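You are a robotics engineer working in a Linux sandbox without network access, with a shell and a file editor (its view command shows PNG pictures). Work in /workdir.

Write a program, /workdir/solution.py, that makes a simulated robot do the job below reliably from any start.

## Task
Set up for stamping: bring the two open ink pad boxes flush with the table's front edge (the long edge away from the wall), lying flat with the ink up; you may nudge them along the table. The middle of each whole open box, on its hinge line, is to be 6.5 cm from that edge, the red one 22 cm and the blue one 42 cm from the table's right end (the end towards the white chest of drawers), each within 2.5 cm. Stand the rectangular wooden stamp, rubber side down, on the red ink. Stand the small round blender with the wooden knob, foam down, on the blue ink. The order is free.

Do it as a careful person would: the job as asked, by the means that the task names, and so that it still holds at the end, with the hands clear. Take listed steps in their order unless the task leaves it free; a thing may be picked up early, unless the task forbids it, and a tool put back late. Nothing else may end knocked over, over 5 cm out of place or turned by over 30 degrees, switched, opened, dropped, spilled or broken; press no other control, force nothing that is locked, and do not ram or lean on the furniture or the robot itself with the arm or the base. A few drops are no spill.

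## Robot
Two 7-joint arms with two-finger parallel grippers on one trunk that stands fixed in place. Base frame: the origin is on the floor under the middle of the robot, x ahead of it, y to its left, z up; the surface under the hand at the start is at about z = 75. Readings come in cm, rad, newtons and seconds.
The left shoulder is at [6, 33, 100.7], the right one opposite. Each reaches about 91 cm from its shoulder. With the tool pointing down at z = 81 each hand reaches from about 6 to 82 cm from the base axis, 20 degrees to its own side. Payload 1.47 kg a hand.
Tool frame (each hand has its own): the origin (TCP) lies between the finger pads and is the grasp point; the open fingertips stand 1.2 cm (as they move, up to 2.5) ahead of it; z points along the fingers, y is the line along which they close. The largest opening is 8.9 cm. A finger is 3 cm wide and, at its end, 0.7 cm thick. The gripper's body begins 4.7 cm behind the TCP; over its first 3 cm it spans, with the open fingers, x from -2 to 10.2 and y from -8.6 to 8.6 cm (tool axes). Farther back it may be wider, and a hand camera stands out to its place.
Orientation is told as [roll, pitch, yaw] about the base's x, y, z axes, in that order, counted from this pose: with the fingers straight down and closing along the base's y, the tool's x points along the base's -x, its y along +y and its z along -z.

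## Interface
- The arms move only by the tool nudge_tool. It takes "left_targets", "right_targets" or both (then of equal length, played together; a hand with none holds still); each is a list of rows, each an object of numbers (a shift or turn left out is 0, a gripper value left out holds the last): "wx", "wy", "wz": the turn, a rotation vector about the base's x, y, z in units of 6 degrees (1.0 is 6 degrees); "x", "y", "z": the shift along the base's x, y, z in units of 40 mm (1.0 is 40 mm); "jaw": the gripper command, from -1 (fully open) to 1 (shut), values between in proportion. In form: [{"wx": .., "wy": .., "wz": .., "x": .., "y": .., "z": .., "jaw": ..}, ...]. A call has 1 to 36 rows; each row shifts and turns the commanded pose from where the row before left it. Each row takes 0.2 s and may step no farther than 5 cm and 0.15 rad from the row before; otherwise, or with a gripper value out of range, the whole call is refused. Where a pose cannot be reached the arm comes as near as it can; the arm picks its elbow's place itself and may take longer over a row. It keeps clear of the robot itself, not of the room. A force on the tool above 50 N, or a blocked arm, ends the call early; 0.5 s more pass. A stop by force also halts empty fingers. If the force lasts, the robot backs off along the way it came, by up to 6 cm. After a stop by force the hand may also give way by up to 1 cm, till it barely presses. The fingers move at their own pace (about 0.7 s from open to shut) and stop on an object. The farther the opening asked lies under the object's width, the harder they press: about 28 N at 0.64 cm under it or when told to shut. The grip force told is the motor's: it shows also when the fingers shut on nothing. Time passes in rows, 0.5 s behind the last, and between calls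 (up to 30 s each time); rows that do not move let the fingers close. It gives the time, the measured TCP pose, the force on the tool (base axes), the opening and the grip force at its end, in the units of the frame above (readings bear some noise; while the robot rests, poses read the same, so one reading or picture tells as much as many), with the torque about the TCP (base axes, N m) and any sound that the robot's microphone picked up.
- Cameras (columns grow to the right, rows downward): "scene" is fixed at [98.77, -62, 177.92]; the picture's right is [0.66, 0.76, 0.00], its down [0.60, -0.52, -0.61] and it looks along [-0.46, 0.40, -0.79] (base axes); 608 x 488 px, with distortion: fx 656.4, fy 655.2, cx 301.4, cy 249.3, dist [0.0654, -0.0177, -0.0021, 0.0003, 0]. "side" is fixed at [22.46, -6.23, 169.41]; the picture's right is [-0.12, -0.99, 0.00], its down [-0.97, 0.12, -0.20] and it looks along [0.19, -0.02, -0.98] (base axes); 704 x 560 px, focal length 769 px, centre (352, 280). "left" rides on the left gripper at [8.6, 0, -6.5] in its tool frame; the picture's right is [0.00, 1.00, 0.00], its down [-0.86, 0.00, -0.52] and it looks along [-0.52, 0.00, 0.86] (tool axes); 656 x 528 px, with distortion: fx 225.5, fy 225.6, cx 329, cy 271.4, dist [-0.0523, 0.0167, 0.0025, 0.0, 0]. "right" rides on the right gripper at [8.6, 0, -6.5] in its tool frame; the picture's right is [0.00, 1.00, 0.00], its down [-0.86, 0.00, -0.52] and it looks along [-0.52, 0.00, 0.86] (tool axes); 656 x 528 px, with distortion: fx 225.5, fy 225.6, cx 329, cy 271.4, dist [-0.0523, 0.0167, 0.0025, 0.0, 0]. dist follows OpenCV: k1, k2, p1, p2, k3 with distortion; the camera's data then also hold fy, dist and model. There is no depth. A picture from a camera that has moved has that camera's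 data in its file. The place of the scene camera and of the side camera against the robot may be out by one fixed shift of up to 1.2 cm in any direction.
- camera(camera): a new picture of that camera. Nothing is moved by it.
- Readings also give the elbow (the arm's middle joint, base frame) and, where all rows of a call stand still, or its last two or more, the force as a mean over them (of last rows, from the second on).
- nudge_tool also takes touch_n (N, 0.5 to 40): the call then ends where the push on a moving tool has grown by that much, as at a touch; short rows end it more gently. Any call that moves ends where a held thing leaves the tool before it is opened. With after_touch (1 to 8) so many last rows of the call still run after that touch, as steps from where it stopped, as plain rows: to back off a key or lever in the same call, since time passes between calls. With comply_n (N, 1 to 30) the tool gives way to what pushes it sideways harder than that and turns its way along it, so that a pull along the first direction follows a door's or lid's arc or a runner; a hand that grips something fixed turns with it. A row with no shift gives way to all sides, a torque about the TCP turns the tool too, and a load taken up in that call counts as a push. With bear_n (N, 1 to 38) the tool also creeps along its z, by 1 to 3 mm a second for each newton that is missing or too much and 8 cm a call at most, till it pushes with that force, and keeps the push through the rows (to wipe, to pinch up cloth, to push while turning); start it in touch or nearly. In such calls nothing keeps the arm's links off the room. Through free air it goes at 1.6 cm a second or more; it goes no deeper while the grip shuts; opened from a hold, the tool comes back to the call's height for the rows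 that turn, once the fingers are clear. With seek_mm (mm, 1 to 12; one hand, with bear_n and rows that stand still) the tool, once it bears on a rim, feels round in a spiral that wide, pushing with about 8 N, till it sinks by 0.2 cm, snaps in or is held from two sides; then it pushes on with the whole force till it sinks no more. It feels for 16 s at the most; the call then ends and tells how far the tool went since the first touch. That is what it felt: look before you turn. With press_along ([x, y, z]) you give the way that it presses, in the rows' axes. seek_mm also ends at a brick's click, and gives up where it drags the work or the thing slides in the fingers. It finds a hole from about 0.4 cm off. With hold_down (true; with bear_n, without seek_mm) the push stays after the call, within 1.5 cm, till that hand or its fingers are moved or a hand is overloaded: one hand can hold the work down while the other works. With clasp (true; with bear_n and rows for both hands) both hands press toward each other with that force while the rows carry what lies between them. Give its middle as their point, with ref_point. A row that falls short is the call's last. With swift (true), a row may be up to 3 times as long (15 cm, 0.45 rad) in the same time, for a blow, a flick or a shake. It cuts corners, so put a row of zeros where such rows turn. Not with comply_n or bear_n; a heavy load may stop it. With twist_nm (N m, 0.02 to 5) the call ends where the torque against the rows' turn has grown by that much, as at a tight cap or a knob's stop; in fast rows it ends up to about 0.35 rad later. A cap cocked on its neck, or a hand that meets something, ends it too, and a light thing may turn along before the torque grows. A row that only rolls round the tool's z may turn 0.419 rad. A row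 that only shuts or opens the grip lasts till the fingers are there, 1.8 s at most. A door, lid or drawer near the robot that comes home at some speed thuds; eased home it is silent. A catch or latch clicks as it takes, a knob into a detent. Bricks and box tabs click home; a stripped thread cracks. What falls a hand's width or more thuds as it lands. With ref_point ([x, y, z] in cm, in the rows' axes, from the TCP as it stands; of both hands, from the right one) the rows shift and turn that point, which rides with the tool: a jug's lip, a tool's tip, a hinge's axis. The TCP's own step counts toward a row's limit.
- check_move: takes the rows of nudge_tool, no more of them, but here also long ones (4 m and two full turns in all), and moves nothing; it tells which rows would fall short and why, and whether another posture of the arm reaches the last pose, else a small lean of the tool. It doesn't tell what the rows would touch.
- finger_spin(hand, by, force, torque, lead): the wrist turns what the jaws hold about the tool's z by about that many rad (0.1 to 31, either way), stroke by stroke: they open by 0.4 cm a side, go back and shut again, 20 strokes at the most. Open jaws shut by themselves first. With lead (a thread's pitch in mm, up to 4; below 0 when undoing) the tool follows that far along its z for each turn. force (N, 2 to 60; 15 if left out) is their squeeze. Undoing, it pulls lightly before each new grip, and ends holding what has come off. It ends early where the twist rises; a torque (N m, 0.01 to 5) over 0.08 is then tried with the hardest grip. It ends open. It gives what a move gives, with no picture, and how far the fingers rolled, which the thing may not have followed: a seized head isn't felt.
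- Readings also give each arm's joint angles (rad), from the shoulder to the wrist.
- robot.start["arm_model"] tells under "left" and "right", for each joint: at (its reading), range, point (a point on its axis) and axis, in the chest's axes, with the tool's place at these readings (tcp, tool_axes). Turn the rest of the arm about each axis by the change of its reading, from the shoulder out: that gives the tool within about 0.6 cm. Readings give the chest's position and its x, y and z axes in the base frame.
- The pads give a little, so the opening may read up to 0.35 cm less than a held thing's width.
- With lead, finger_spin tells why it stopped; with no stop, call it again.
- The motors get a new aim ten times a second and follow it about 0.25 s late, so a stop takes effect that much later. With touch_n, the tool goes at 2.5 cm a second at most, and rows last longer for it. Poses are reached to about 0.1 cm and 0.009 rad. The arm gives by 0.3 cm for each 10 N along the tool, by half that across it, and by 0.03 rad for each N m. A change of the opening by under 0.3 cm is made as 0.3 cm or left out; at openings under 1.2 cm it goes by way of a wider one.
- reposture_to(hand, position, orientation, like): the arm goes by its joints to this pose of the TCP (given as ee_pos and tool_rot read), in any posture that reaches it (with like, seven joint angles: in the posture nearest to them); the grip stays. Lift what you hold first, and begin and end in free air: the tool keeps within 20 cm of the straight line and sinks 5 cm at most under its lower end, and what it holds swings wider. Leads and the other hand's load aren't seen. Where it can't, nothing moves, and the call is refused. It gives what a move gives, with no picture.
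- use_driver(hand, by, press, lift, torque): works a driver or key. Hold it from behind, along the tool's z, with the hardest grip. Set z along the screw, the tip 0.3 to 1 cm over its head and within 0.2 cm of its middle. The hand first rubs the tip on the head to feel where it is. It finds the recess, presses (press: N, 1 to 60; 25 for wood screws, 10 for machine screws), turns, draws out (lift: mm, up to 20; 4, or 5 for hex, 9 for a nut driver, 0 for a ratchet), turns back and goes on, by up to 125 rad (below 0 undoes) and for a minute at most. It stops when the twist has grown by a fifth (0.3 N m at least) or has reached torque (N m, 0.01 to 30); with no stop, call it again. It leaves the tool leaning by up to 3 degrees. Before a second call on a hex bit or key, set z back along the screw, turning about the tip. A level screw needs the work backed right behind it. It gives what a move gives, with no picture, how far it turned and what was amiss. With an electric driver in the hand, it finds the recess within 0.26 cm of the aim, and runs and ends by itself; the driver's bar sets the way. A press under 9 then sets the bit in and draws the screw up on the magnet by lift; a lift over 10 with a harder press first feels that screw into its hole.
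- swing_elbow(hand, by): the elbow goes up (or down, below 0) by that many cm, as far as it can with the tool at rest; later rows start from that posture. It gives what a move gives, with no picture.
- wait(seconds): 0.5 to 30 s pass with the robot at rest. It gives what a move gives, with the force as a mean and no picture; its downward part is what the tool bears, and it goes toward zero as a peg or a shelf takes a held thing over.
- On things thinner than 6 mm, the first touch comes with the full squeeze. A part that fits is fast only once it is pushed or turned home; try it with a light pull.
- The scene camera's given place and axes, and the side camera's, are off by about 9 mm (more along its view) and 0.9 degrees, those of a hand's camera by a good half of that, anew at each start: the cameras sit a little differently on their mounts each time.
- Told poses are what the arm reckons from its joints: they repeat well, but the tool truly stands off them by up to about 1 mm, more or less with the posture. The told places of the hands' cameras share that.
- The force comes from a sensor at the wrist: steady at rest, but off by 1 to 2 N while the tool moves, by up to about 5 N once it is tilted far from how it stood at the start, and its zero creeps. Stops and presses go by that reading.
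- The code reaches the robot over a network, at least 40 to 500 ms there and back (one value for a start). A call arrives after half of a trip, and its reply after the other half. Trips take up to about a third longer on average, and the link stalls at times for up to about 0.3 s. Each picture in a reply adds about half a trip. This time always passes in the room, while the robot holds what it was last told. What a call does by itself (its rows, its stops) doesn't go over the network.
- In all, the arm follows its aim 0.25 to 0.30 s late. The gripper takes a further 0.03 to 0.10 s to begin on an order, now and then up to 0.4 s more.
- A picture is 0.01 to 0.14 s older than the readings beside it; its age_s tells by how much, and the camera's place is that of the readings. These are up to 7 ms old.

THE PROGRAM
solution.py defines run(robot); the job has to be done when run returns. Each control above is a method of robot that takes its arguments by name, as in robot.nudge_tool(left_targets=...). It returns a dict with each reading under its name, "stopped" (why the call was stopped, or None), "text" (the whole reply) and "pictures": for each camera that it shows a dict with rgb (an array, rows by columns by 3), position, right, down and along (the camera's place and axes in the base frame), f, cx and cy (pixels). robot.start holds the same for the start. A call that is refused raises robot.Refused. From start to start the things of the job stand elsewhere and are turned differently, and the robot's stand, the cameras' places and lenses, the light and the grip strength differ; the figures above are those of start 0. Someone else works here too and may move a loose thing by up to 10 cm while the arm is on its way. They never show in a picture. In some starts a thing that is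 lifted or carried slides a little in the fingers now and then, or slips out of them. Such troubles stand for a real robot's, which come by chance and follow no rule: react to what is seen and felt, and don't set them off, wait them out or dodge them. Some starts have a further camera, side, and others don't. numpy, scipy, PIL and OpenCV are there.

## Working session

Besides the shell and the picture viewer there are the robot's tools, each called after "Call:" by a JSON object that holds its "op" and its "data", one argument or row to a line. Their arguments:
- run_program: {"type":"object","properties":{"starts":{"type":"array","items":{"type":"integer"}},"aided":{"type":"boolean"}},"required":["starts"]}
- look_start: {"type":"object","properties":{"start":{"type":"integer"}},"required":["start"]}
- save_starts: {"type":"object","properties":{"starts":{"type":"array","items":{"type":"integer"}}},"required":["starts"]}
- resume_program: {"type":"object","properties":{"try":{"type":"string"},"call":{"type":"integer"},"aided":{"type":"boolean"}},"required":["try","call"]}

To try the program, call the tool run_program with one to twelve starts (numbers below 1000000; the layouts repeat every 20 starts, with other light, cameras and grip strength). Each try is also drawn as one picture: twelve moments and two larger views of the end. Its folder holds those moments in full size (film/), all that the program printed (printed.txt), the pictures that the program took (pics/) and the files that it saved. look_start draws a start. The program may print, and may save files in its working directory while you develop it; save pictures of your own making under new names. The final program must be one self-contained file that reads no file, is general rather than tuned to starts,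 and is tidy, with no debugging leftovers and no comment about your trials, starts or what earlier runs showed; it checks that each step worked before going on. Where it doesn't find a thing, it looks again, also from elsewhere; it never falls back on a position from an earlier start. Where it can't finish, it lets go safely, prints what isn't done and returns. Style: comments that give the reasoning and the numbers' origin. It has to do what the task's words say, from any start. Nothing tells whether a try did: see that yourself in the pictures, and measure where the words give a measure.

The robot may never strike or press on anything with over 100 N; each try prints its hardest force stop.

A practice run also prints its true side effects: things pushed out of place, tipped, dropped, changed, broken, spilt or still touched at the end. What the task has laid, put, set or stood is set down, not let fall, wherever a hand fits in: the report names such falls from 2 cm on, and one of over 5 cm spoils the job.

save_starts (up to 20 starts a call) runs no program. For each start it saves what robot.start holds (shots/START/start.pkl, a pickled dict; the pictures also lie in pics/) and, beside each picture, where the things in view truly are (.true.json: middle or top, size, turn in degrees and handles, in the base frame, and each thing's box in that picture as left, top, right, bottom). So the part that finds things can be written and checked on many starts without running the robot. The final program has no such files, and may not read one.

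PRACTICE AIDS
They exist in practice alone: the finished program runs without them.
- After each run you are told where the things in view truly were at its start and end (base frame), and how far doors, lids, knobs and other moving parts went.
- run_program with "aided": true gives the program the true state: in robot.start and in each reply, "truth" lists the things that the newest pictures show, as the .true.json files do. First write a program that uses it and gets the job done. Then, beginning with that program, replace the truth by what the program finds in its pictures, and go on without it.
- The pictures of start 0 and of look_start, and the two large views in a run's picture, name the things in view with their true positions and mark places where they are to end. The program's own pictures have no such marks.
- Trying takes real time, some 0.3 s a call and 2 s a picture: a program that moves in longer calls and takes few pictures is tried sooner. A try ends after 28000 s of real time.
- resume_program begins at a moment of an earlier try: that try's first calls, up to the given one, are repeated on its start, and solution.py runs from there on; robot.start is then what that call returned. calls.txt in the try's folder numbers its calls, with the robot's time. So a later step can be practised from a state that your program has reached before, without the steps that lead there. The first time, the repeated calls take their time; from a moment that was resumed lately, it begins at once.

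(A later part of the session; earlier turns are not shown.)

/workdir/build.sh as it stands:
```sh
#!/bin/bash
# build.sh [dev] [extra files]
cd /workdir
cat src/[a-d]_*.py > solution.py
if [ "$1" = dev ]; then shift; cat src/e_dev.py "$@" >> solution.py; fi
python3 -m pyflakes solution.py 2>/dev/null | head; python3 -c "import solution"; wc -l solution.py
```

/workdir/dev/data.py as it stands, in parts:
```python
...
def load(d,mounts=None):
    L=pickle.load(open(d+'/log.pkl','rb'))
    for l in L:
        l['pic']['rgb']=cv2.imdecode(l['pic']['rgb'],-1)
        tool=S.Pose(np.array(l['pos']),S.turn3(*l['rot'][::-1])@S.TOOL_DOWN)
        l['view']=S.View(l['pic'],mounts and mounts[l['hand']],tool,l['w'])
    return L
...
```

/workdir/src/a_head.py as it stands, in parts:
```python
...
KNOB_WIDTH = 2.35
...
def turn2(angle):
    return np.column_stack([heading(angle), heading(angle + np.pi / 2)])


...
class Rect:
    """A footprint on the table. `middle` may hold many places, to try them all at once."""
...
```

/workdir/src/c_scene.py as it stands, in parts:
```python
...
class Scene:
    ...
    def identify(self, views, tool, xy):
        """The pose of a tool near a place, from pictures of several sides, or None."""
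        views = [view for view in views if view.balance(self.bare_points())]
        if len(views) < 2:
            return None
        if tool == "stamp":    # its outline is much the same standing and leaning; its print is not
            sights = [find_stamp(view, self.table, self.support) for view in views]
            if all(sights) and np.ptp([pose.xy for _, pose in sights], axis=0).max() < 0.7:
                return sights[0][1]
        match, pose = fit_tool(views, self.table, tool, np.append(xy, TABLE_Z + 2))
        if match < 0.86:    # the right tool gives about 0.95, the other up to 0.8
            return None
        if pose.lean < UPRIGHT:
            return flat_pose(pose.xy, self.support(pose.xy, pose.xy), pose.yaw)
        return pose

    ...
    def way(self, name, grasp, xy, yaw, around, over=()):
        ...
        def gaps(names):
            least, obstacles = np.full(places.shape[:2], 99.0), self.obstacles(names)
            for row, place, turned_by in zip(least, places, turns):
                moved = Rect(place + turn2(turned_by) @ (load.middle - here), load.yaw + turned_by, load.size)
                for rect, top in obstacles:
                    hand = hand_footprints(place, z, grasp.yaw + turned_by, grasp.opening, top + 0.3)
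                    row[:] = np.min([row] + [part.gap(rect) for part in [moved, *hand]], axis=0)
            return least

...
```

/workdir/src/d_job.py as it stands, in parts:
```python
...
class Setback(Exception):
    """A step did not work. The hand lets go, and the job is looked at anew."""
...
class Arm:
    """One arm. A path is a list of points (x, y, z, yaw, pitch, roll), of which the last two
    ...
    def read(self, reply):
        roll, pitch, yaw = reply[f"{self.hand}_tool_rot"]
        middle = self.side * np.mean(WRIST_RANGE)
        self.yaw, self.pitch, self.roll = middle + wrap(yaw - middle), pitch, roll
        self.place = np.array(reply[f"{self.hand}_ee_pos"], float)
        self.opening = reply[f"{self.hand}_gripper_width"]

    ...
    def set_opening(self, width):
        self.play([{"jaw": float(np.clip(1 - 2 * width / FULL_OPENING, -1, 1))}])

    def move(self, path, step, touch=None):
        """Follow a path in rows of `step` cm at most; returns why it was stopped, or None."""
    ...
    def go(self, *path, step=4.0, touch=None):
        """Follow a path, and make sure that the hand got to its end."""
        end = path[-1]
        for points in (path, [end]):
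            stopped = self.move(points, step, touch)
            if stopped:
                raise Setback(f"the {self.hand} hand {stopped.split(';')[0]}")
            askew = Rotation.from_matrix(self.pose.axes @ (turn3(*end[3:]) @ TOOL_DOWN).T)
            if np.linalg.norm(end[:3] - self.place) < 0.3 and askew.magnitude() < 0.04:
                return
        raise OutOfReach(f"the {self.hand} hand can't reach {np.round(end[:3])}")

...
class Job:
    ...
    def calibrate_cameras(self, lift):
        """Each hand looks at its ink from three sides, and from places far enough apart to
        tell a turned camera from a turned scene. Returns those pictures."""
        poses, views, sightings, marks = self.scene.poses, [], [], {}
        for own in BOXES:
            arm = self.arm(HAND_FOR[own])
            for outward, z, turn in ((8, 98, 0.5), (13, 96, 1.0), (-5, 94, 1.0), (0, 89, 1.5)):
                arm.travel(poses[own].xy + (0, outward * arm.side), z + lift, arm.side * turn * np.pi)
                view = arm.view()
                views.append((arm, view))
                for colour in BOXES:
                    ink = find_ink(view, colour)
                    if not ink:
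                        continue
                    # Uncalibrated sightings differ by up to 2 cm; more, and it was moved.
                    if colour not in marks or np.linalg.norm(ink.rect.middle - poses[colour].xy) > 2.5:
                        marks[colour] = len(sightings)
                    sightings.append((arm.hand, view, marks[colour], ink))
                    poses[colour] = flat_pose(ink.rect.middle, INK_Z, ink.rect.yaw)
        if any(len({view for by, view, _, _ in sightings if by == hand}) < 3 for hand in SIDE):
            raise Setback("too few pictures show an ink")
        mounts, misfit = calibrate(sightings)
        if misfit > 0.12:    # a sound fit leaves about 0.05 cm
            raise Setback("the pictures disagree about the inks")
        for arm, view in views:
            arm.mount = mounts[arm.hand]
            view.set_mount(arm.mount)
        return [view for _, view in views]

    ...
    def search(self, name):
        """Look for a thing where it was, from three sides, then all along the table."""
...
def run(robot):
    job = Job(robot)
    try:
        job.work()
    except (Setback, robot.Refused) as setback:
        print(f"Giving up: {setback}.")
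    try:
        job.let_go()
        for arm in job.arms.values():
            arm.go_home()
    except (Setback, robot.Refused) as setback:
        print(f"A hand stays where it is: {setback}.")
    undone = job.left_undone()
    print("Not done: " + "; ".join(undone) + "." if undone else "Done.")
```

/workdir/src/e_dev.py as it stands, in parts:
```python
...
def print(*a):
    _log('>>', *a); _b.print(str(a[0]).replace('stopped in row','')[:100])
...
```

View /workdir/v/m.png

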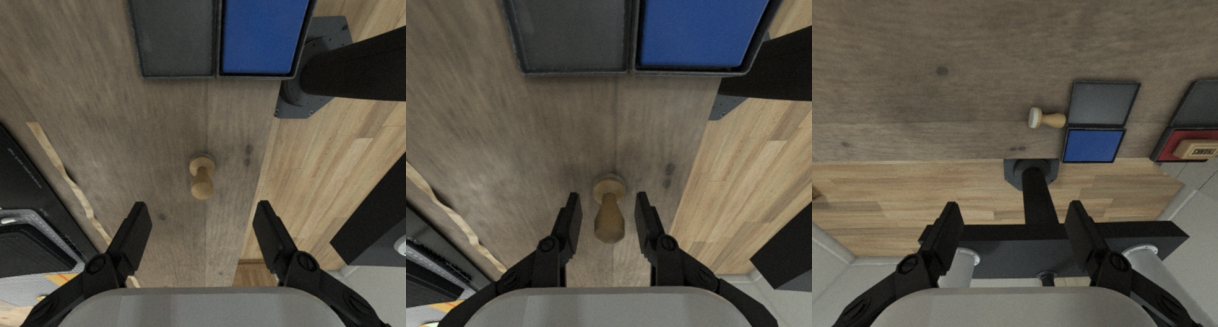

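```bash
cd /workdir; cat src/b_see.py
```

```text
# ======================================================================================
# Pictures
# ======================================================================================

class View:
    """One picture with its camera. `mount` is the camera's error (shift and rotation vector,
    in its own axes); `tool` and `opening` tell where the gripper hides the picture."""

    def __init__(self, picture, mount=None, tool=None, opening=None):
        self.rgb = np.asarray(picture["rgb"])
        axes = np.column_stack([picture[key] for key in ("right", "down", "along")])
        self.told = Pose(np.array(picture["position"], float),
                         Rotation.from_matrix(axes).as_matrix())
        self.matrix = np.array([[picture["f"], 0, picture["cx"]],
                                [0, picture.get("fy", picture["f"]), picture["cy"]],
                                [0, 0, 1]], float)
        self.dist = np.array(picture.get("dist", np.zeros(5)), float)
        self.tool, self.opening = tool, opening
        self.balanced = False
        # Ratios of the channels don't change in a shadow, so they tell materials apart.
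        self.smooth = cv2.GaussianBlur(self.rgb.astype(np.float32), (0, 0), 0.8)
        red, green, blue = np.moveaxis(np.log(self.smooth + 4), 2, 0)
        self.yellow, self.redness = (red + green) / 2 - blue, red - green
        self.bright = np.log(self.rgb.astype(np.float32).mean(axis=2) + 4)
        self.set_mount(np.zeros(6) if mount is None else mount)

    def mounted(self, mount):
        return self.told.times(Pose(mount[:3], Rotation.from_rotvec(mount[3:]).as_matrix()))

    def set_mount(self, mount):
        self.camera = self.mounted(mount)
        self.free = np.ones(self.rgb.shape[:2], np.uint8)
        if self.tool is not None:
            self.hide_gripper()

    def hide_gripper(self):
        """Mask the fingers (3 cm wide, spreading toward their links) and the body."""
        half, tip = self.opening / 2 - 0.15, tip_reach(self.opening) + 0.25
        outline = ((half, tip), (half + 1.3, tip), (half + 4.5, -2.5), (9.5, -4.7), (half, -4.7))
        parts = [[(x, side * y, z) for x in (-1.8, 1.8) for y, z in outline] for side in (-1, 1)]
        parts.append([(x, y, z) for x in (-3, 3) for y in (-9.5, 9.5) for z in (-4.3, -7)])
        mix = np.linspace(0, 1, 8)[:, None, None, None]
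        for corners in map(np.array, parts):
            # Points along every chord, since the lens bends straight edges.
            points = (corners[:, None] * mix + corners[None] * (1 - mix)).reshape(-1, 3)
            pixels = self.project(self.tool.at(points))
            pixels = pixels[pixels[:, 0] > -5e3].astype(np.int32)
            if len(pixels):
                cv2.fillConvexPoly(self.free, cv2.convexHull(pixels), 0)

    def project(self, points):
        """Pixels of points; far outside the picture for what is behind or beside the lens."""
        local = (np.asarray(points, float) - self.camera.place) @ self.camera.axes
        depth = np.maximum(local[..., 2], 0.1)
        x, y = local[..., 0] / depth, local[..., 1] / depth
        k1, k2, p1, p2, k3 = self.dist
        r2 = x * x + y * y
        gain = 1 + r2 * (k1 + r2 * (k2 + r2 * k3))
        bent = np.stack([x * gain + 2 * p1 * x * y + p2 * (r2 + 2 * x * x),
                         y * gain + 2 * p2 * x * y + p1 * (r2 + 2 * y * y)], axis=-1)
        pixels = bent * np.diag(self.matrix)[:2] + self.matrix[:2, 2]
        pixels[(local[..., 2] < 0.5) | (r2 > 4)] = -1e4
        return pixels

    def rays(self, pixels):
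        pixels = np.asarray(pixels, float).reshape(-1, 1, 2)
        flat = cv2.undistortPoints(pixels, self.matrix, self.dist).reshape(-1, 2)
        return np.column_stack([flat, np.ones(len(flat))])

    def land(self, rays, z, camera=None):
        """Where rays meet the level z."""
        camera = camera or self.camera
        way = rays @ camera.axes.T
        length = (z - camera.place[2]) / np.minimum(way[:, 2], -1e-3)
        return camera.xy + way[:, :2] * length[:, None]

    def relevel(self, xy, z_from, z_to):
        """The place at level z_to that lies on the same line of sight as xy at z_from."""
        eye = self.camera.place
        return eye[:2] + (xy - eye[:2]) * (eye[2] - z_to) / (eye[2] - z_from)

    def map(self, z, cell):
        """A grid at level z over all that the camera sees steeply."""
        reach = min(1.73 * (self.camera.place[2] - z), 40)
        steps = np.arange(-reach, reach, cell)
        return grid(steps + self.camera.place[0], steps + self.camera.place[1], z)

    def sample(self, image, points):
        """An image's values at a 2-D array of points, and which of them are in view."""
        pixels = self.project(points).astype(np.float32)
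        return (cv2.remap(image, pixels, None, cv2.INTER_LINEAR),
                cv2.remap(self.free, pixels, None, cv2.INTER_NEAREST) > 0)

    def steep(self, points):
        """True within 60 degrees of straight down; flatter sight is too coarse to measure."""
        way = np.asarray(points) - self.camera.place
        return np.hypot(way[..., 0], way[..., 1]) < -1.73 * way[..., 2]

    def shows(self, point, radius):
        """Whether a thing of this radius at this point would be in plain view."""
        points = point + grid((-radius, 0, radius), (-radius, 0, radius), 0.0)
        return bool(np.all(self.sample(self.bright, points)[1] & self.steep(points)))

    def balance(self, table_points):
        """Take the camera's colour cast out: make the bare table's hue zero."""
        yellow, seen = self.sample(self.yellow, table_points)
        redness, _ = self.sample(self.redness, table_points)
        if seen.sum() > 30:
            self.yellow = self.yellow - np.median(yellow[seen])
            self.redness = self.redness - np.median(redness[seen])
            self.balanced = True
        return self.balanced


# ---- Ink boxes ----

@dataclass
class InkSight:
    rect: Rect
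    rays: np.ndarray        # toward the ink's outline, for the calibration


def find_ink(view, colour):
    """The ink of one colour: a strongly coloured rectangle of the right size, or None."""
    red, green, blue = np.moveaxis(view.smooth, 2, 0)
    if colour == "red":     # wood and kraft card are reddish too, but hold far more green
        strength = red - np.maximum(green, blue)
        mask = (strength > 0.4 * red) & (strength > 15) & (green - blue < 0.25 * (red - blue))
    else:
        strength = blue - red
        mask = (strength > 0.25 * blue) & (strength > 12) & (blue > 1.08 * green)
    mask = cv2.morphologyEx(mask.astype(np.uint8), cv2.MORPH_OPEN, np.ones((3, 3)))
    _, labels, stats, middles = cv2.connectedComponentsWithStats(mask)
    blobs = [i for i in np.argsort(-stats[:, 4]) if i > 0 and stats[i, 4] >= 30]
    if not blobs:
        return None
    places = view.land(view.rays(middles[blobs]), INK_Z)
    for blob, place in zip(blobs[:6], places):
        # A tool on the ink can cut it in two in the picture, so near blobs count as one.
        # Failing that the blob is tried alone: a fallen stamp shows its red rubber.
        near = np.array(blobs)[np.linalg.norm(places - place, axis=1) < 9]
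        for parts in (near, blob):
            sight = fit_ink(view, strength, np.isin(labels, parts).astype(np.uint8))
            if sight:
                return sight
    return None


def fit_ink(view, strength, mask):
    """Fit the ink's rectangle to the line where its colour has fallen to half."""
    x, y, w, h = cv2.boundingRect(mask)
    left, top = max(x - 6, 0), max(y - 6, 0)
    window = np.s_[top:y + h + 6, left:x + w + 6]
    near = strength[window] * cv2.dilate(mask[window], np.ones((5, 5)))
    fine = cv2.resize(near, None, fx=4, fy=4, interpolation=cv2.INTER_CUBIC)
    inked = (fine > np.median(strength[mask > 0]) / 2).astype(np.uint8)
    outline = np.vstack(cv2.findContours(inked, cv2.RETR_EXTERNAL, cv2.CHAIN_APPROX_NONE)[0])[:, 0]
    pixels = (outline[::max(1, len(outline) // 240)] + 0.5) / 4 - 0.5 + (left, top)
    rays = view.rays(pixels)
    points = view.land(rays, INK_Z)
    middle, size, degrees = cv2.minAreaRect(points.astype(np.float32))
    yaw = np.radians(degrees) + (np.pi / 2 if size[0] > size[1] else 0)
    rough = Rect(np.array(middle), wrap(yaw, np.pi), np.sort(size))
    if np.any(np.abs(rough.size / INK_SIZE - 1) > 0.2):
        return None
    # Drop the outline along the gripper, the picture's border and a tool on the ink.
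    clear = cv2.erode(view.free, np.ones((5, 5)), borderValue=0)
    column, row = np.clip(np.round(pixels).astype(int), 0, np.array(clear.shape[::-1]) - 1).T
    keep = (clear[row, column] > 0) & (rough.outside(points) > -0.45)
    if keep.sum() < 40:
        return None
    fit = least_squares(lambda p: Rect(p[:2], p[2], INK_SIZE * p[3]).outside(points[keep]),
                        [*rough.middle, rough.yaw, 1.0], loss="soft_l1", f_scale=0.05)
    rect = Rect(fit.x[:2], fit.x[2], INK_SIZE * fit.x[3])
    # All four sides must show, and be straight, or the middle is not pinned down.
    local = (points[keep] - rect.middle) @ turn2(rect.yaw)
    on_side = np.abs(np.hstack([local, -local]) - np.tile(rect.size / 2, 2)) < 0.3
    if on_side.sum(axis=0).min() < 6 or np.median(np.abs(fit.fun)) > 0.15:
        return None
    return InkSight(rect, rays[keep])


def box_pose(view, ink):
    """The box's pose from its ink. The lid, grey where the table is brown, gives the way round."""
    def grey(yaw):
        lid = flat_pose(ink.middle, LID_Z, yaw).at(grid(np.linspace(5.5, 9.5, 6),
                                                        np.linspace(-4, 4, 9), 0.0))
        yellow, seen = view.sample(view.yellow, lid)
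        return np.mean(yellow[seen] < -0.12) if seen.sum() > 20 else None
    behind, before = grey(ink.yaw), grey(ink.yaw + np.pi)
    turned = behind is not None and before is not None and behind < 0.1 and before > 0.8
    return flat_pose(ink.middle, INK_Z, ink.yaw + np.pi * turned)


def calibrate(sightings):
    """Find the hand cameras' mount errors that make all pictures agree on where the inks are.
    sightings: (hand, view, landmark, InkSight). Returns the mounts and the worst misfit (cm)."""
    hands = sorted({hand for hand, _, _, _ in sightings})
    marks = {mark: [*ink.rect.middle, ink.rect.yaw] for _, _, mark, ink in sightings}
    names = list(marks)
    spread = np.tile([0.5] * 3 + [0.01] * 3, len(hands))    # described: 5 mm, half a degree

    def misfits(x):
        mounts = x[:len(spread)].reshape(-1, 6)
        inks = x[len(spread):-2].reshape(-1, 3)
        for hand, view, mark, ink in sightings:
            pose = inks[names.index(mark)]
            points = view.land(ink.rays, INK_Z, view.mounted(mounts[hands.index(hand)]))
            yield Rect(pose[:2], pose[2], x[-2:]).outside(points)

    def residuals(x):
        # An outline counts as 8 measures (4 corners), each good to 0.05 cm. Its size is
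        # left 0.1 cm of play, since blur moves the half-colour line.
        return np.concatenate([m * np.sqrt(8 / len(m)) / 0.05 for m in misfits(x)]
                              + [x[:len(spread)] / spread, (x[-2:] - INK_SIZE) / 0.1])

    x = np.concatenate([np.zeros(len(spread)), *marks.values(), INK_SIZE])
    x = least_squares(residuals, x, x_scale="jac").x
    x = least_squares(residuals, x, x_scale="jac", loss="soft_l1", f_scale=0.5).x
    worst = max(np.mean(np.abs(m)) for m in misfits(x))
    return dict(zip(hands, x[:len(spread)].reshape(-1, 6))), worst


# ---- Table ----

class Table:
    """The table's front right corner. In its frame x runs in from the front edge and y along
    that edge from the right end."""

    def __init__(self, corner, yaw):
        self.corner, self.yaw = corner, yaw

    def to_base(self, local):
        return self.corner + np.asarray(local, float) @ turn2(self.yaw).T

    def to_local(self, xy):
        return (xy - self.corner) @ turn2(self.yaw)

    def margin(self, xy):
        """How far in from the nearer of the two edges."""
        return np.min(self.to_local(xy), axis=-1)


def bare_map(views, points):
    """For each point at table level: how many views show the table's own hue there, and how
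    many show the point at all. The floor is 0.1 yellower, grey furniture as much less."""
    bare, seen = np.zeros((2, *points.shape[:2]), np.float32)
    for view in views:
        yellow, visible = view.sample(view.yellow, points)
        visible &= view.steep(points)
        bare += np.exp(-(yellow / 0.075) ** 2) * visible
        seen += visible
    return bare, seen


def find_table(views, inks):
    """The two straight lines, in front of the inks and to their right, at which the table's
    hue ends. Merging views at table level keeps those sharp and smears all on the floor."""
    origin, cell = np.min(inks, axis=0), 0.2
    xs, ys = np.arange(-35, 30, cell), np.arange(-50, 40, cell)
    bare, seen = bare_map(views, grid(xs + origin[0], ys + origin[1], TABLE_Z))

    def strongest_rise(bare, seen, places, limit):
        count = seen.sum(axis=1)
        rise = np.convolve(bare.sum(axis=1) / (count + 30), [0.2] * 5 + [0] + [-0.2] * 5, "same")
        covered = np.convolve(count > 30, np.ones(13), "same") == 13
        rise *= covered & (places < limit)
        return rise.max(), places[rise.argmax()]

    def squared(degrees):
        warp = cv2.getRotationMatrix2D((-ys[0] / cell, -xs[0] / cell), -degrees, 1)
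        return [cv2.warpAffine(image, warp, image.shape[::-1]) for image in (bare, seen)]

    def front_edge(degrees):
        return strongest_rise(*[image[:, ys > -10] for image in squared(degrees)], xs, 0)

    degrees = max(np.arange(-20, 20.1, 0.25), key=lambda d: front_edge(d)[0])
    front_rise, front = front_edge(degrees)
    rows = (xs > front + 1) & (xs < front + 30)
    end_rise, end = strongest_rise(*[image[rows].T for image in squared(degrees)], ys, -4)
    if min(front_rise, end_rise) < 0.18:    # grain and joints in the top stay under 0.1
        return None
    return Table(origin + turn2(np.radians(degrees)) @ (front, end), np.radians(degrees))


# ---- Stamp, by the print on its top ----

def print_pattern(u, v):
    """Darkness of the print: a word of 3.75 x 1.15 cm, half ink, in a frame of 4.8 x 2.15."""
    word = np.maximum(np.abs(u) - 1.87, np.abs(v) - 0.58)
    frame = np.maximum(np.abs(u) - 2.4, np.abs(v) - 1.08)
    return 0.5 * np.clip(0.5 - word / 0.15, 0, 1) + 0.3 * np.exp(-(frame / 0.1) ** 2)


FACE = grid(np.linspace(-2.7, 2.7, 55), np.linspace(-1.4, 1.4, 29), STAMP_SIZE[2])
FACE_PRINT = print_pattern(FACE[..., 0], FACE[..., 1])
FACE_BARE = FACE_PRINT < 0.05
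WORD_ROWS = np.abs(FACE[:, 0, 0]) < 1.75
FROM_FRAME = np.maximum(np.abs(FACE[..., 0]) - 2.4, np.abs(FACE[..., 1]) - 1.08)


def print_match(view, pose):
    """Correlation of the stamp's top, at this pose, with its print; 0 if it is hidden."""
    bright, seen = view.sample(view.bright, pose.at(FACE))
    if seen.mean() < 0.6:
        return 0.0
    # Smear the single letters into a bar, then take out shadows that cross the face.
    weight = seen.astype(np.float32)
    bright[WORD_ROWS] = (cv2.blur((bright * weight)[WORD_ROWS], (1, 7))
                         / (cv2.blur(weight[WORD_ROWS], (1, 7)) + 1e-6))
    bare = weight * FACE_BARE.astype(np.float32)
    light = cv2.GaussianBlur(bright * bare, (0, 0), 6) / (cv2.GaussianBlur(bare, (0, 0), 6) + 1e-6)
    dark, model = (light - bright)[seen], FACE_PRINT[seen]
    dark, model = dark - dark.mean(), model - model.mean()
    # The 0.04 stands for grain, so that a faint likeness in plain wood scores low.
    return float(np.mean(dark * model) / (np.hypot(dark.std(), 0.04) * model.std()))


def is_stamp_top(view, pose):
    """Any dark streak, such as a shadow, correlates with the word. The true top also has
    strong contrast, the thin frame, and the wood's hue (0.05 to 0.15) all over."""
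    bright, seen = view.sample(view.bright, pose.at(FACE))
    yellow, _ = view.sample(view.yellow, pose.at(FACE))
    word, frame, between = (bright[part & seen].mean() for part in (
        FACE_PRINT > 0.45, np.abs(FROM_FRAME) < 0.06, FACE_BARE & (FROM_FRAME < 0)))
    low, middle, high = np.percentile(yellow[FACE_BARE & seen], (5, 50, 95))
    return (between - word > 0.28 and between - frame > 0.015
            and low > -0.04 and middle > 0.03 and high < 0.3)


def print_peaks(view, table, support):
    """Poses of a standing stamp at the likeliest places of the print, seen from above."""
    cell, top = 0.15, TABLE_Z + STAMP_SIZE[2]
    points = view.map(top, cell)
    bright, seen = view.sample(view.bright, points)
    yellow, _ = view.sample(view.yellow, points)
    disc = cv2.getStructuringElement(cv2.MORPH_ELLIPSE, (11, 11))    # wider than the word
    dark = np.minimum(cv2.morphologyEx(bright, cv2.MORPH_BLACKHAT, disc), 0.6) * seen
    wooden = cv2.blur(((yellow > 0.01) & (yellow < 0.32)).astype(np.float32), (17, 17)) > 0.7
    allowed = seen & wooden & view.steep(points) & (table.margin(points[..., :2]) > -4)
    patch = grid(np.arange(-21, 22) * cell, np.arange(-21, 22) * cell, 0.0)[..., :2]
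    yaws, responses = np.arange(0, np.pi, np.pi / 16), []
    for yaw in yaws:
        u, v = np.moveaxis(patch @ turn2(yaw), 2, 0)
        face = (np.abs(u) < 2.75) & (np.abs(v) < 1.45)
        kernel = print_pattern(u, v)
        kernel = (kernel - kernel[face].mean()) * face
        responses.append(cv2.filter2D(dark, -1, kernel.astype(np.float32)))
    response, turn = np.max(responses, axis=0) * allowed, np.argmax(responses, axis=0)
    for _ in range(6):
        row, column = np.unravel_index(response.argmax(), response.shape)
        if response[row, column] <= 0:
            return
        response[max(row - 10, 0):row + 11, max(column - 10, 0):column + 11] = 0
        peak = points[row, column, :2]
        z = support(view.relevel(peak, top, INK_Z + STAMP_SIZE[2]), peak)
        yield flat_pose(view.relevel(peak, top, z + STAMP_SIZE[2]), z, yaws[turn[row, column]])


def find_stamp(view, table, support):
    """The stamp standing on its rubber, as (match, pose), or None. Its wood is hardly
    yellower than the table, so the print is searched for and the hue only confirms it."""
    found = []
    for start in print_peaks(view, table, support):
        z = start.place[2]
        best, match = climb(lambda p: print_match(view, flat_pose(p, z, p[2])),
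                            [*start.xy, start.yaw], (0.25, 0.25, 0.08), 4)
        pose = flat_pose(best, z, best[2])
        if match > 0.72 and is_stamp_top(view, pose):    # the true top gives 0.77 to 0.93
            found.append((match, pose))
    return max(found, key=lambda item: item[0], default=None)


# ---- Tools, by the outline of their wood ----

def block(length, width, bottom, top):
    return np.array([(x * length / 2, y * width / 2, z)
                     for x in (-1, 1) for y in (-1, 1) for z in (bottom, top)])


def turned(*profile):
    """Points on a round part, from its (radius, height) pairs."""
    return np.array([(*(radius * heading(angle)), height) for radius, height in profile
                     for angle in np.arange(16) * np.pi / 8])


@dataclass
class Shape:
    sole: np.ndarray     # the rubber or the foam
    wood: list           # convex parts
    hue: float           # half of what its wood is yellower than the table
    pinch: tuple         # the point between the fingers

    @property
    def points(self):
        return np.vstack([self.sole, *self.wood])

    @property
    def middle(self):
        return np.array([0, 0, self.points[:, 2].max() / 2])


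SHAPES = {
    "stamp": Shape(block(5.4, 2.8, 0, 0.35), [block(5.7, 3.1, 0.35, 2.35)], 0.045, (0, 0, 1.2)),
    "blender": Shape(turned((1.6, 0), (1.6, 0.7)),
                     [turned((1.6, 0.7), (1.65, 1.15), (0.65, 1.7)),                 # disc
                      turned((0.65, 1.7), (0.62, 2.9)),                              # neck
                      turned((0.62, 2.9), (1.2, KNOB_AT), (1.1, 5.75), (0.2, 6.1))],
                     0.115, (0, 0, KNOB_AT))}
KRAFT_HUE = 0.39     # the kraft tag is at 0.45, the tools' wood at 0.1 to 0.35


def wood_evidence(view, table, threshold):
    """Per pixel: +1 for wood, -1 for anything else, 0 where that can't be told, which is
    behind the gripper and where the wooden floor lies behind."""
    core = (view.yellow > threshold) & (view.redness < 0.27) & (view.smooth[..., 0] > 25)
    core = cv2.morphologyEx(core.astype(np.uint8), cv2.MORPH_OPEN, np.ones((3, 3)))
    # The outline lies half way between the wood's hue and its background's; against the
    # blue ink that is far below the threshold.
    half_way = np.minimum(threshold, threshold + cv2.erode(view.yellow, np.ones((7, 7))) / 2 + 0.03)
    evidence = np.clip((view.yellow - half_way) / 0.04, -1, 1)
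    evidence[(cv2.dilate(core, np.ones((5, 5))) == 0) | (view.redness > 0.35)] = -1
    height, width = core.shape
    pixels = np.stack(np.meshgrid(np.arange(0, width, 2), np.arange(0, height, 2)), axis=-1) + 0.5
    margin = table.margin(view.land(view.rays(pixels), TABLE_Z)).reshape(pixels.shape[:2])
    on_table = cv2.resize(margin.astype(np.float32), (width, height)) > 0.4
    evidence[(evidence > 0) & ~on_table] = 0
    return evidence * view.free


def wood_spots(view, evidence, z):
    """Places at level z that show a patch of wood of a tool's size, with little around it."""
    cell = 0.4
    points = view.map(z, cell)
    wood, _ = view.sample(((evidence > 0) & (view.yellow < KRAFT_HUE)).astype(np.float32), points)
    # A tool gives about 0.35; the ribbon is too thin for that, and the tags are too large.
    near, far = (cv2.GaussianBlur(wood, (0, 0), radius / cell) for radius in (1.2, 3.5))
    response = (near - 1.7 * far) * view.steep(points)
    peaks = (response > 0.17) & (response == cv2.dilate(response, np.ones((15, 15))))
    return points[peaks][np.argsort(-response[peaks])][:6, :2]


class Outline:
    """Compares a tool's outline with the wood in a window of the picture around a point."""
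    SIZE = 180       # pixels; enlarged, so that the fit is finer than the picture's own
    RADIUS = 6.5     # cm; holds either tool however it lies

    def __init__(self, view, evidence, shape, point):
        self.view, self.shape, self.points = view, shape, shape.points
        self.ends = np.cumsum([len(part) for part in (shape.sole, *shape.wood)])[:-1]
        self.middle = view.project(point[None])[0]
        depth = max((point - view.camera.place) @ view.camera.axes[:, 2], 1)
        self.zoom = self.SIZE / 2 / min(view.matrix[0, 0] * self.RADIUS / depth, 160)
        self.per_cm = self.zoom * view.matrix[0, 0] / depth
        warp = np.column_stack([np.eye(2) * self.zoom, self.SIZE / 2 - self.zoom * self.middle])
        self.evidence, self.yellow = (cv2.warpAffine(image, warp, (self.SIZE, self.SIZE))
                                      for image in (evidence, view.yellow))

    def draw(self, pose):
        mask = np.zeros((self.SIZE, self.SIZE), np.uint8)
        pixels = (self.view.project(pose.at(self.points)) - self.middle) * self.zoom + self.SIZE / 2
        sole, *wood = np.split((np.clip(pixels, -999, 999) * 16).astype(np.int32), self.ends)
        for part in wood:
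            cv2.fillConvexPoly(mask, cv2.convexHull(part), 1, cv2.LINE_8, 4)
        if pose.inverse().at(self.view.camera.place)[2] < 0:    # the sole hides the wood
            cv2.fillConvexPoly(mask, cv2.convexHull(sole), 0, cv2.LINE_8, 4)
        return mask

    def gain(self, pose):
        """Wood covered less other things covered, in cm^2."""
        mask = self.draw(pose)
        return cv2.mean(self.evidence, mask)[0] * cv2.countNonZero(mask) / self.per_cm ** 2

    def match(self, pose):
        """1 if the outline is full of wood and there is none around it."""
        mask = self.draw(pose)
        away = cv2.distanceTransform(1 - mask, cv2.DIST_L2, 3) / self.per_cm
        inside, around = self.evidence[mask > 0], self.evidence[(away > 0.2) & (away < 0.9)]
        if len(inside) < 50 or np.abs(inside).mean() < 0.55:
            return 0.0
        if np.median(self.yellow[mask > 0]) > KRAFT_HUE:
            return 0.0
        covered, spilt = np.maximum(inside, 0).sum(), np.maximum(around, 0).sum()
        return float(covered / (np.abs(inside).sum() + spilt))


def find_blender(view, table, support):
    """The blender standing on its foam, as (match, pose), or None."""
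    shape, found = SHAPES["blender"], []
    evidence = wood_evidence(view, table, shape.hue)
    for spot in wood_spots(view, evidence, TABLE_Z + 3):
        z = support(view.relevel(spot, TABLE_Z + 3, INK_Z + 3), spot)
        xy = view.relevel(spot, TABLE_Z + 3, z + 3)
        outline = Outline(view, evidence, shape, np.append(xy, z + 3))
        xy, _ = climb(lambda p: outline.gain(flat_pose(p, z, 0)), xy, (0.6, 0.6))
        pose = flat_pose(xy, z, 0)
        found.append((outline.match(pose), pose))
    # The blender gives over 0.85; the stamp on its side can come to 0.75.
    return max((item for item in found if item[0] > 0.79), key=lambda item: item[0], default=None)


def shifted(shape, pose, shift, spin):
    """A tool's pose after a shift, and a turn (rotation vector) about its middle."""
    axes = Rotation.from_rotvec(spin).as_matrix() @ pose.axes
    return Pose(pose.at(shape.middle) + shift - axes @ shape.middle, axes)


def fit_tool(views, table, tool, point):
    """A tool near a point, lying in any way, from pictures of several sides: (match, pose)."""
    shape = SHAPES[tool]
    outlines = [Outline(view, wood_evidence(view, table, shape.hue), shape, point) for view in views]

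    def gain(pose):
        return sum(outline.gain(pose) for outline in outlines)

    def refine(pose, size, halvings):
        best, _ = climb(lambda p: gain(shifted(shape, pose, p[:3], p[3:])),
                        np.zeros(6), np.repeat((size, size / 3), 3), halvings)
        return shifted(shape, pose, best[:3], best[3:])

    # Standing, leaning, on its side, upside down and on its end; each in eight directions.
    tilts = ((0, 0), (0, 0.9), (0, np.pi / 2), (0, np.pi), (np.pi / 2, 0))
    starts = [turn3(yaw, *tilt) for tilt in tilts for yaw in np.arange(8) * np.pi / 4]
    poses = [refine(Pose(point - axes @ shape.middle, axes), 0.9, 2) for axes in starts]
    pose = max((refine(pose, 0.45, 4) for pose in sorted(poses, key=gain)[-6:]), key=gain)
    return float(np.median([outline.match(pose) for outline in outlines])), pose


def follow_tool(view, table, tool, pose):
    """A fallen tool where it was last seen, give or take a little: (match, pose), or None."""
    shape = SHAPES[tool]
    outline = Outline(view, wood_evidence(view, table, shape.hue), shape, pose.at(shape.middle))

    def at(p):
        return shifted(shape, pose, (p[0], p[1], 0), (0, 0, p[2]))

    pose = at(climb(lambda p: outline.gain(at(p)), np.zeros(3), (0.3, 0.3, 0.06), 3)[0])
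    match = outline.match(pose)
    return (match, pose) if match > 0.75 else None



def follow_held(view, table, tool, pose):
    """The pose of a held tool, if it has shifted in the fingers, else None. It can slide
    along them, and the round knob can also swing about the line between them."""
    shape, (_, across, along) = SHAPES[tool], view.tool.axes.T
    outline = Outline(view, wood_evidence(view, table, shape.hue), shape, pose.at(shape.middle))

    def at(p):
        axes = Rotation.from_rotvec(across * p[1]).as_matrix() @ pose.axes
        return Pose(pose.at(shape.pinch) + along * p[0] - axes @ shape.pinch, axes)

    def score(p):    # from so near, the stamp's top is too pale for its outline alone
        return outline.gain(at(p)) + (10 * print_match(view, at(p)) if tool == "stamp" else 0)

    steps = (0.4, 0.12 if tool == "blender" else 0)
    best, top = max((climb(score, (slide, 0), steps, 3) for slide in (0, 1.2, 2.4)), key=lambda fit: fit[1])
    # One that sits fast is fitted within 0.4 cm and 0.12 rad, and gains under 0.6 cm^2 by it.
    shifted_far = best[0] > 0.6 or abs(best[1]) > 0.2
    return at(best) if shifted_far and top - score((0, 0)) > 0.8 else None
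```

```bash
cd /workdir; cat dev/x4.py | head -30; python3 - <<'E'
L=[l.split() for l in open('runs/019_start204/calls.txt') if l[0].isdigit()]
n=0
for l in L:
    if l[-1]=='camera':
        n+=1
        if n in(39,40): print(n,l)
print([' '.join(l) for l in L[98:110]])
E
```

```text
def run(robot):
    arm=Arm(robot,'left')
    def tell():
        r=robot.camera(camera='left')
        T={t['name']:t for t in r['truth']}; t=T.get('foam ink blender')
        _b.print(arm.place.round(1),arm.opening,t and (np.array(t['centre'])-arm.place).round(1),t and t['tilt'],T.get('ink blue',{}).get('top'))
    tell()
    a=arm.place.copy(); b=np.array([40.3,3.95,a[2]])
    for f in np.linspace(0,1,12)[1:]:
        p=a+(b-a)*f; p[2]+=np.interp(f,(.45,.6),(0,2.1))
        arm.move([(*p,arm.yaw)],1.0); tell()
39 ['102', '183.7', 's', 'camera']
40 ['110', '198.2', 's', 'camera']
['99 176.7 s camera', '100 178.9 s nudge_tool', '101 183.4 s nudge_tool', '102 183.7 s camera', '103 185.8 s nudge_tool', '104 187.7 s nudge_tool', '105 189.2 s nudge_tool', '106 191.0 s nudge_tool', '107 192.6 s nudge_tool', '108 194.3 s nudge_tool', '109 197.9 s nudge_tool', '110 198.2 s camera']
```

```bash
cd /workdir; cat > dev/x5.py <<'E'

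SQ=0.8
def run(robot):
    arm=Arm(robot,'left')
    def tell():
        r=robot.camera(camera='left')
        T={t['name']:t for t in r['truth']}; t=T.get('foam ink blender')
        _b.print(arm.place.round(1),arm.opening,r.get('left_gripper_force'),t and (np.array(t['centre'])-arm.place).round(1),t and t['tilt'])
    arm.set_opening(KNOB_WIDTH-SQ); tell()
    a=arm.place.copy()
    for k in range(4):
        s=arm.move([(*(a+(0,0,1)),arm.yaw)]*(k==0)+[(*(a+(-.2-.5*k,-.45-1.4*k,1)),arm.yaw)],0.6); tell()
        if s: _b.print(s[:70]); break
    robot.wait(seconds=2); tell()
E
./build.sh dev dev/x5.py
```

```text
1670 solution.py
```

Call:
{"op": "resume_program", "data": {
  "try": "019_start204",
  "call": 102,
  "aided": true
}}

```text
start 204: the program ran to its end; ended at 198 s after 12 calls; force stops 0; side effects: blender tipped; blender is still touched; picture: runs/020_start204/film.png
truly, at the start (base frame, cm): ink pad middle [67.8, -0.9, 75.8], turned -90.0 degrees; right end of the table top [60.0, -10.0, 75.0], turned -90.0 degrees; ink pad middle [65.4, -19.9, 75.8], turned -90.0 degrees; wooden block stamp middle [60.7, -31.9, 76.2], turned 17.0 degrees; ink red top [61.8, -19.9, 76.4], turned -90.0 degrees; foam ink blender middle [55.3, 13.8, 78.0], turned 177.0 degrees; ink blue top [64.2, -0.9, 76.4], turned -90.0 degrees
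truly, at the end (base frame, cm): ink pad middle [53.8, -1.5, 75.8], turned -90.0 degrees; right end of the table top [60.0, -10.0, 75.0], turned -90.0 degrees; ink pad middle [53.9, -21.1, 75.8], turned -90.0 degrees; wooden block stamp middle [50.2, -20.9, 77.6], turned 90.0 degrees; ink red top [50.3, -21.1, 76.4], turned -90.0 degrees; foam ink blender middle [53.7, 10.4, 78.4], turned 169.0 degrees; ink blue top [50.2, -1.5, 76.4], turned -90.0 degrees; bone folder middle [84.0, 2.5, 75.3], turned -6.0 degrees; kraft gift tag middle [81.4, -5.6, 75.0], turned -90.0 degrees; cream gift tag middle [81.0, -14.5, 75.0], turned -90.0 degrees; craft pick middle [91.9, 23.8, 76.4], turned -171.0 degrees; tea-stained ribbon middle [74.9, 45.0, 75.1], its own corners [[74.5, 82.4, 75.2], [74.5, 7.8, 75.0], [75.8, 7.8, 75.2], [75.8, 82.3, 75.3]], 100% lying open; white gift tag middle [81.0, -23.5, 75.0], turned -90.0 degrees; punched card dot middle [75.0, -34.0, 75.0], turned 110.0 degrees
[55.4 13.9 79.8] 2.31 None [-0.1 -0.1 -1.7] 1
[55.3 13.4 80.8] 2.37 None [-0.1  0.1 -2.7] 2
[54.8 12.1 81. ] 2.37 None [ 0.   0.4 -2.5] 16
[54.3 10.7 80.8] 2.37 None [ 0.1  0.8 -2.4] 32
[53.6  9.2 80.4] 2.37 None [ 0.1  1.2 -2.1] 43
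[53.6  9.2 80.4] 2.37 None [ 0.1  1.2 -2. ] 43
```

```bash
cd /workdir; sed -i 's/^SQ=0.8/SQ=0.4/; s/for k in range(4)/for k in range(1)/' dev/x5.py; ./build.sh dev dev/x5.py
```

```text
1670 solution.py
```

Call:
{"op": "resume_program", "data": {
  "try": "019_start204",
  "call": 102,
  "aided": true
}}

```text
start 204: the program ran to its end; ended at 191 s after 6 calls; force stops 0; side effects: blender is still touched; picture: runs/021_start204/film.png
truly, at the start (base frame, cm): ink pad middle [67.8, -0.9, 75.8], turned -90.0 degrees; right end of the table top [60.0, -10.0, 75.0], turned -90.0 degrees; ink pad middle [65.4, -19.9, 75.8], turned -90.0 degrees; wooden block stamp middle [60.7, -31.9, 76.2], turned 17.0 degrees; ink red top [61.8, -19.9, 76.4], turned -90.0 degrees; foam ink blender middle [55.3, 13.8, 78.0], turned 177.0 degrees; ink blue top [64.2, -0.9, 76.4], turned -90.0 degrees
truly, at the end (base frame, cm): ink pad middle [53.8, -1.5, 75.8], turned -90.0 degrees; right end of the table top [60.0, -10.0, 75.0], turned -90.0 degrees; ink pad middle [53.9, -21.1, 75.8], turned -90.0 degrees; wooden block stamp middle [50.2, -20.9, 77.6], turned 90.0 degrees; ink red top [50.3, -21.1, 76.4], turned -90.0 degrees; foam ink blender middle [55.1, 13.3, 79.0], turned 177.0 degrees; ink blue top [50.2, -1.5, 76.4], turned -90.0 degrees; bone folder middle [84.0, 2.5, 75.3], turned -6.0 degrees; kraft gift tag middle [81.4, -5.6, 75.0], turned -90.0 degrees; tea-stained ribbon middle [74.9, 45.0, 75.1], its own corners [[74.5, 82.4, 75.2], [74.5, 7.8, 75.0], [75.8, 7.8, 75.2], [75.8, 82.3, 75.3]], 100% lying open; cream gift tag middle [81.0, -14.5, 75.0], turned -90.0 degrees; punched card dot middle [75.0, -34.0, 75.0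], turned 110.0 degrees
[55.5 13.9 79.8] 2.31 None [-0.1 -0.1 -1.7] 1
[55.2 13.4 80.7] 2.31 None [-0.1 -0.1 -1.7] 1
[55.2 13.4 80.7] 2.31 None [-0.1 -0.1 -1.7] 1
```

```bash
cd /workdir; cp -r src src_bak_019; python3 - <<'E'
import re
def sub(p, pairs):
    s=open(p).read()
    for a,b in pairs:
        assert s.count(a)==1,(p,a,s.count(a))
        s=s.replace(a,b)
    open(p,'w').write(s)
sub('src/d_job.py',[
("""                raise Setback(f"the {self.hand} hand {stopped.split(';')[0]}")
""","""                reason = stopped.split(";")[0].split("): ")[-1]
                raise Setback(f"the {self.hand} hand was stopped, as {reason}")
"""),
("""    except (Setback, robot.Refused) as setback:
        print(f"Giving up: {setback}.")
""","""    except Exception as error:    # whatever it was, the hands still have to let go
        print(f"Giving up: {error}.")
"""),
("# a sound fit leaves about 0.05 cm","# an outline is good to about 0.05 cm"),
])
sub('src/b_see.py',[
("    return (match, pose) if match > 0.75 else None\n\n\n\n","    return (match, pose) if match > 0.75 else None\n\n\n"),
("# the true top gives 0.77 to 0.93","# the letters keep a true match near 0.85"),
("    # The blender gives over 0.85; the stamp on its side can come to 0.75.\n",
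 "    # A stamp on its side can fill three quarters of this outline, so more is asked.\n"),
("    # One that sits fast is fitted within 0.4 cm and 0.12 rad, and gains under 0.6 cm^2 by it.\n",
 "    # The fit is good to 0.4 cm, 0.12 rad and 0.6 cm^2; a shift has to be well beyond that.\n"),
("# A tool gives about 0.35; the ribbon is too thin for that, and the tags are too large.",
 "# Half a tool's response of 0.35; the ribbon is too thin for that, the tags too large."),
("""class Table:
    \"\"\"The table's front right corner. In its frame x runs in from the front edge and y along
    that edge from the right end.\"\"\"

    def __init__(self, corner, yaw):
        self.corner, self.yaw = corner, yaw
""","""@dataclass
class Table:
    \"\"\"The table's front right corner. In its frame x runs in from the front edge and y along
    that edge from the right end.\"\"\"
    corner: np.ndarray
    yaw: float
"""),
])
sub('src/c_scene.py',[
("# the right tool gives about 0.95, the other up to 0.8","# the other tool can fill up to 0.8 of this one's outline"),
])
E
./build.sh; python3 - <<'E'
import re,ast
s=open('/workdir/solution.py').read()
print('long', [(i+1,len(l)) for i,l in enumerate(s.split('\n')) if len(l)>108])
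print('blank3', [s[:m.start()].count('\n') for m in re.finditer(r'\n{4,}',s)], 'short-before-banner', [s[:m.start()].count('\n') for m in re.finditer(r'[^\n]\n\n?# =+\n# [A-Z]',s)])
t=ast.parse(s); names=set()
for n in ast.walk(t):
    if isinstance(n,(ast.FunctionDef,ast.ClassDef)): names.add(n.name)
for n in t.body:
    if isinstance(n,ast.Assign):
        for x in ast.walk(n.targets[0]):
            if isinstance(x,ast.Name): names.add(x.id)
print('once', [n for n in names if len(re.findall(r'\b'+n+r'\b',s))<2])
print([l.strip() for l in s.split('\n') if re.search(r'\b(trial|start \d|run \d|earlier|debug|TODO|practice)',l)])
E
grep -h 'stopped in row' runs/*/dbg.txt | sed 's/.*stopped in row [0-9]* //' | cut -c1-60 | sort | uniq -c | sort -rn | head
```

```text
1613 solution.py
long [(1009, 110)]
blank3 [] short-before-banner [727]
once ['run', 'INK_FLAT']
['"""See every thing once more, since a later step may have disturbed an earlier one."""']
     77 (left hand): the force on the tool changed by as much as 
     69 (right hand): the force on the tool changed by as much as
     17 (left hand): the force on the tool changed by as much as was
     13 (right hand): the force on the tool changed by as much as wa
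      5 (left hand): the force on the tool changed by as much as w
      4 (right hand): the held thing left the tool; the commanded 
      4 (left hand): the held thing left the tool; the commanded p
      3 (right hand): the held thing left the tool.
      3 (right hand): the force on the tool changed by as much as 
      3 (left hand): the held thing left the tool; the commanded pos
```

```bash
cd /workdir; sed -i '/^INK_FLAT/d' src/a_head.py; printf '\n' >> src/b_see.py; python3 - <<'E'
p='/workdir/src/c_scene.py'; s=open(p).read()
a="""                moved = Rect(place + turn2(turned_by) @ (load.middle - here), load.yaw + turned_by, load.size)
"""
b="""                middle = place + turn2(turned_by) @ (load.middle - here)
                moved = Rect(middle, load.yaw + turned_by, load.size)
"""
assert a in s; open(p,'w').write(s.replace(a,b))
E
./build.sh; grep -n -B3 '^# ======' solution.py | grep -c .; sed -n 722,731p solution.py; ./build.sh dev
```

```text
1614 solution.py
41

    steps = (0.4, 0.12 if tool == "blender" else 0)
    best, top = max((climb(score, (slide, 0), steps, 3) for slide in (0, 1.2, 2.4)), key=lambda fit: fit[1])
    # The fit is good to 0.4 cm, 0.12 rad and 0.6 cm^2; a shift has to be well beyond that.
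    shifted_far = best[0] > 0.6 or abs(best[1]) > 0.2
    return at(best) if shifted_far and top - score((0, 0)) > 0.8 else None


# ======================================================================================
# Footprints and grasps
1657 solution.py
```

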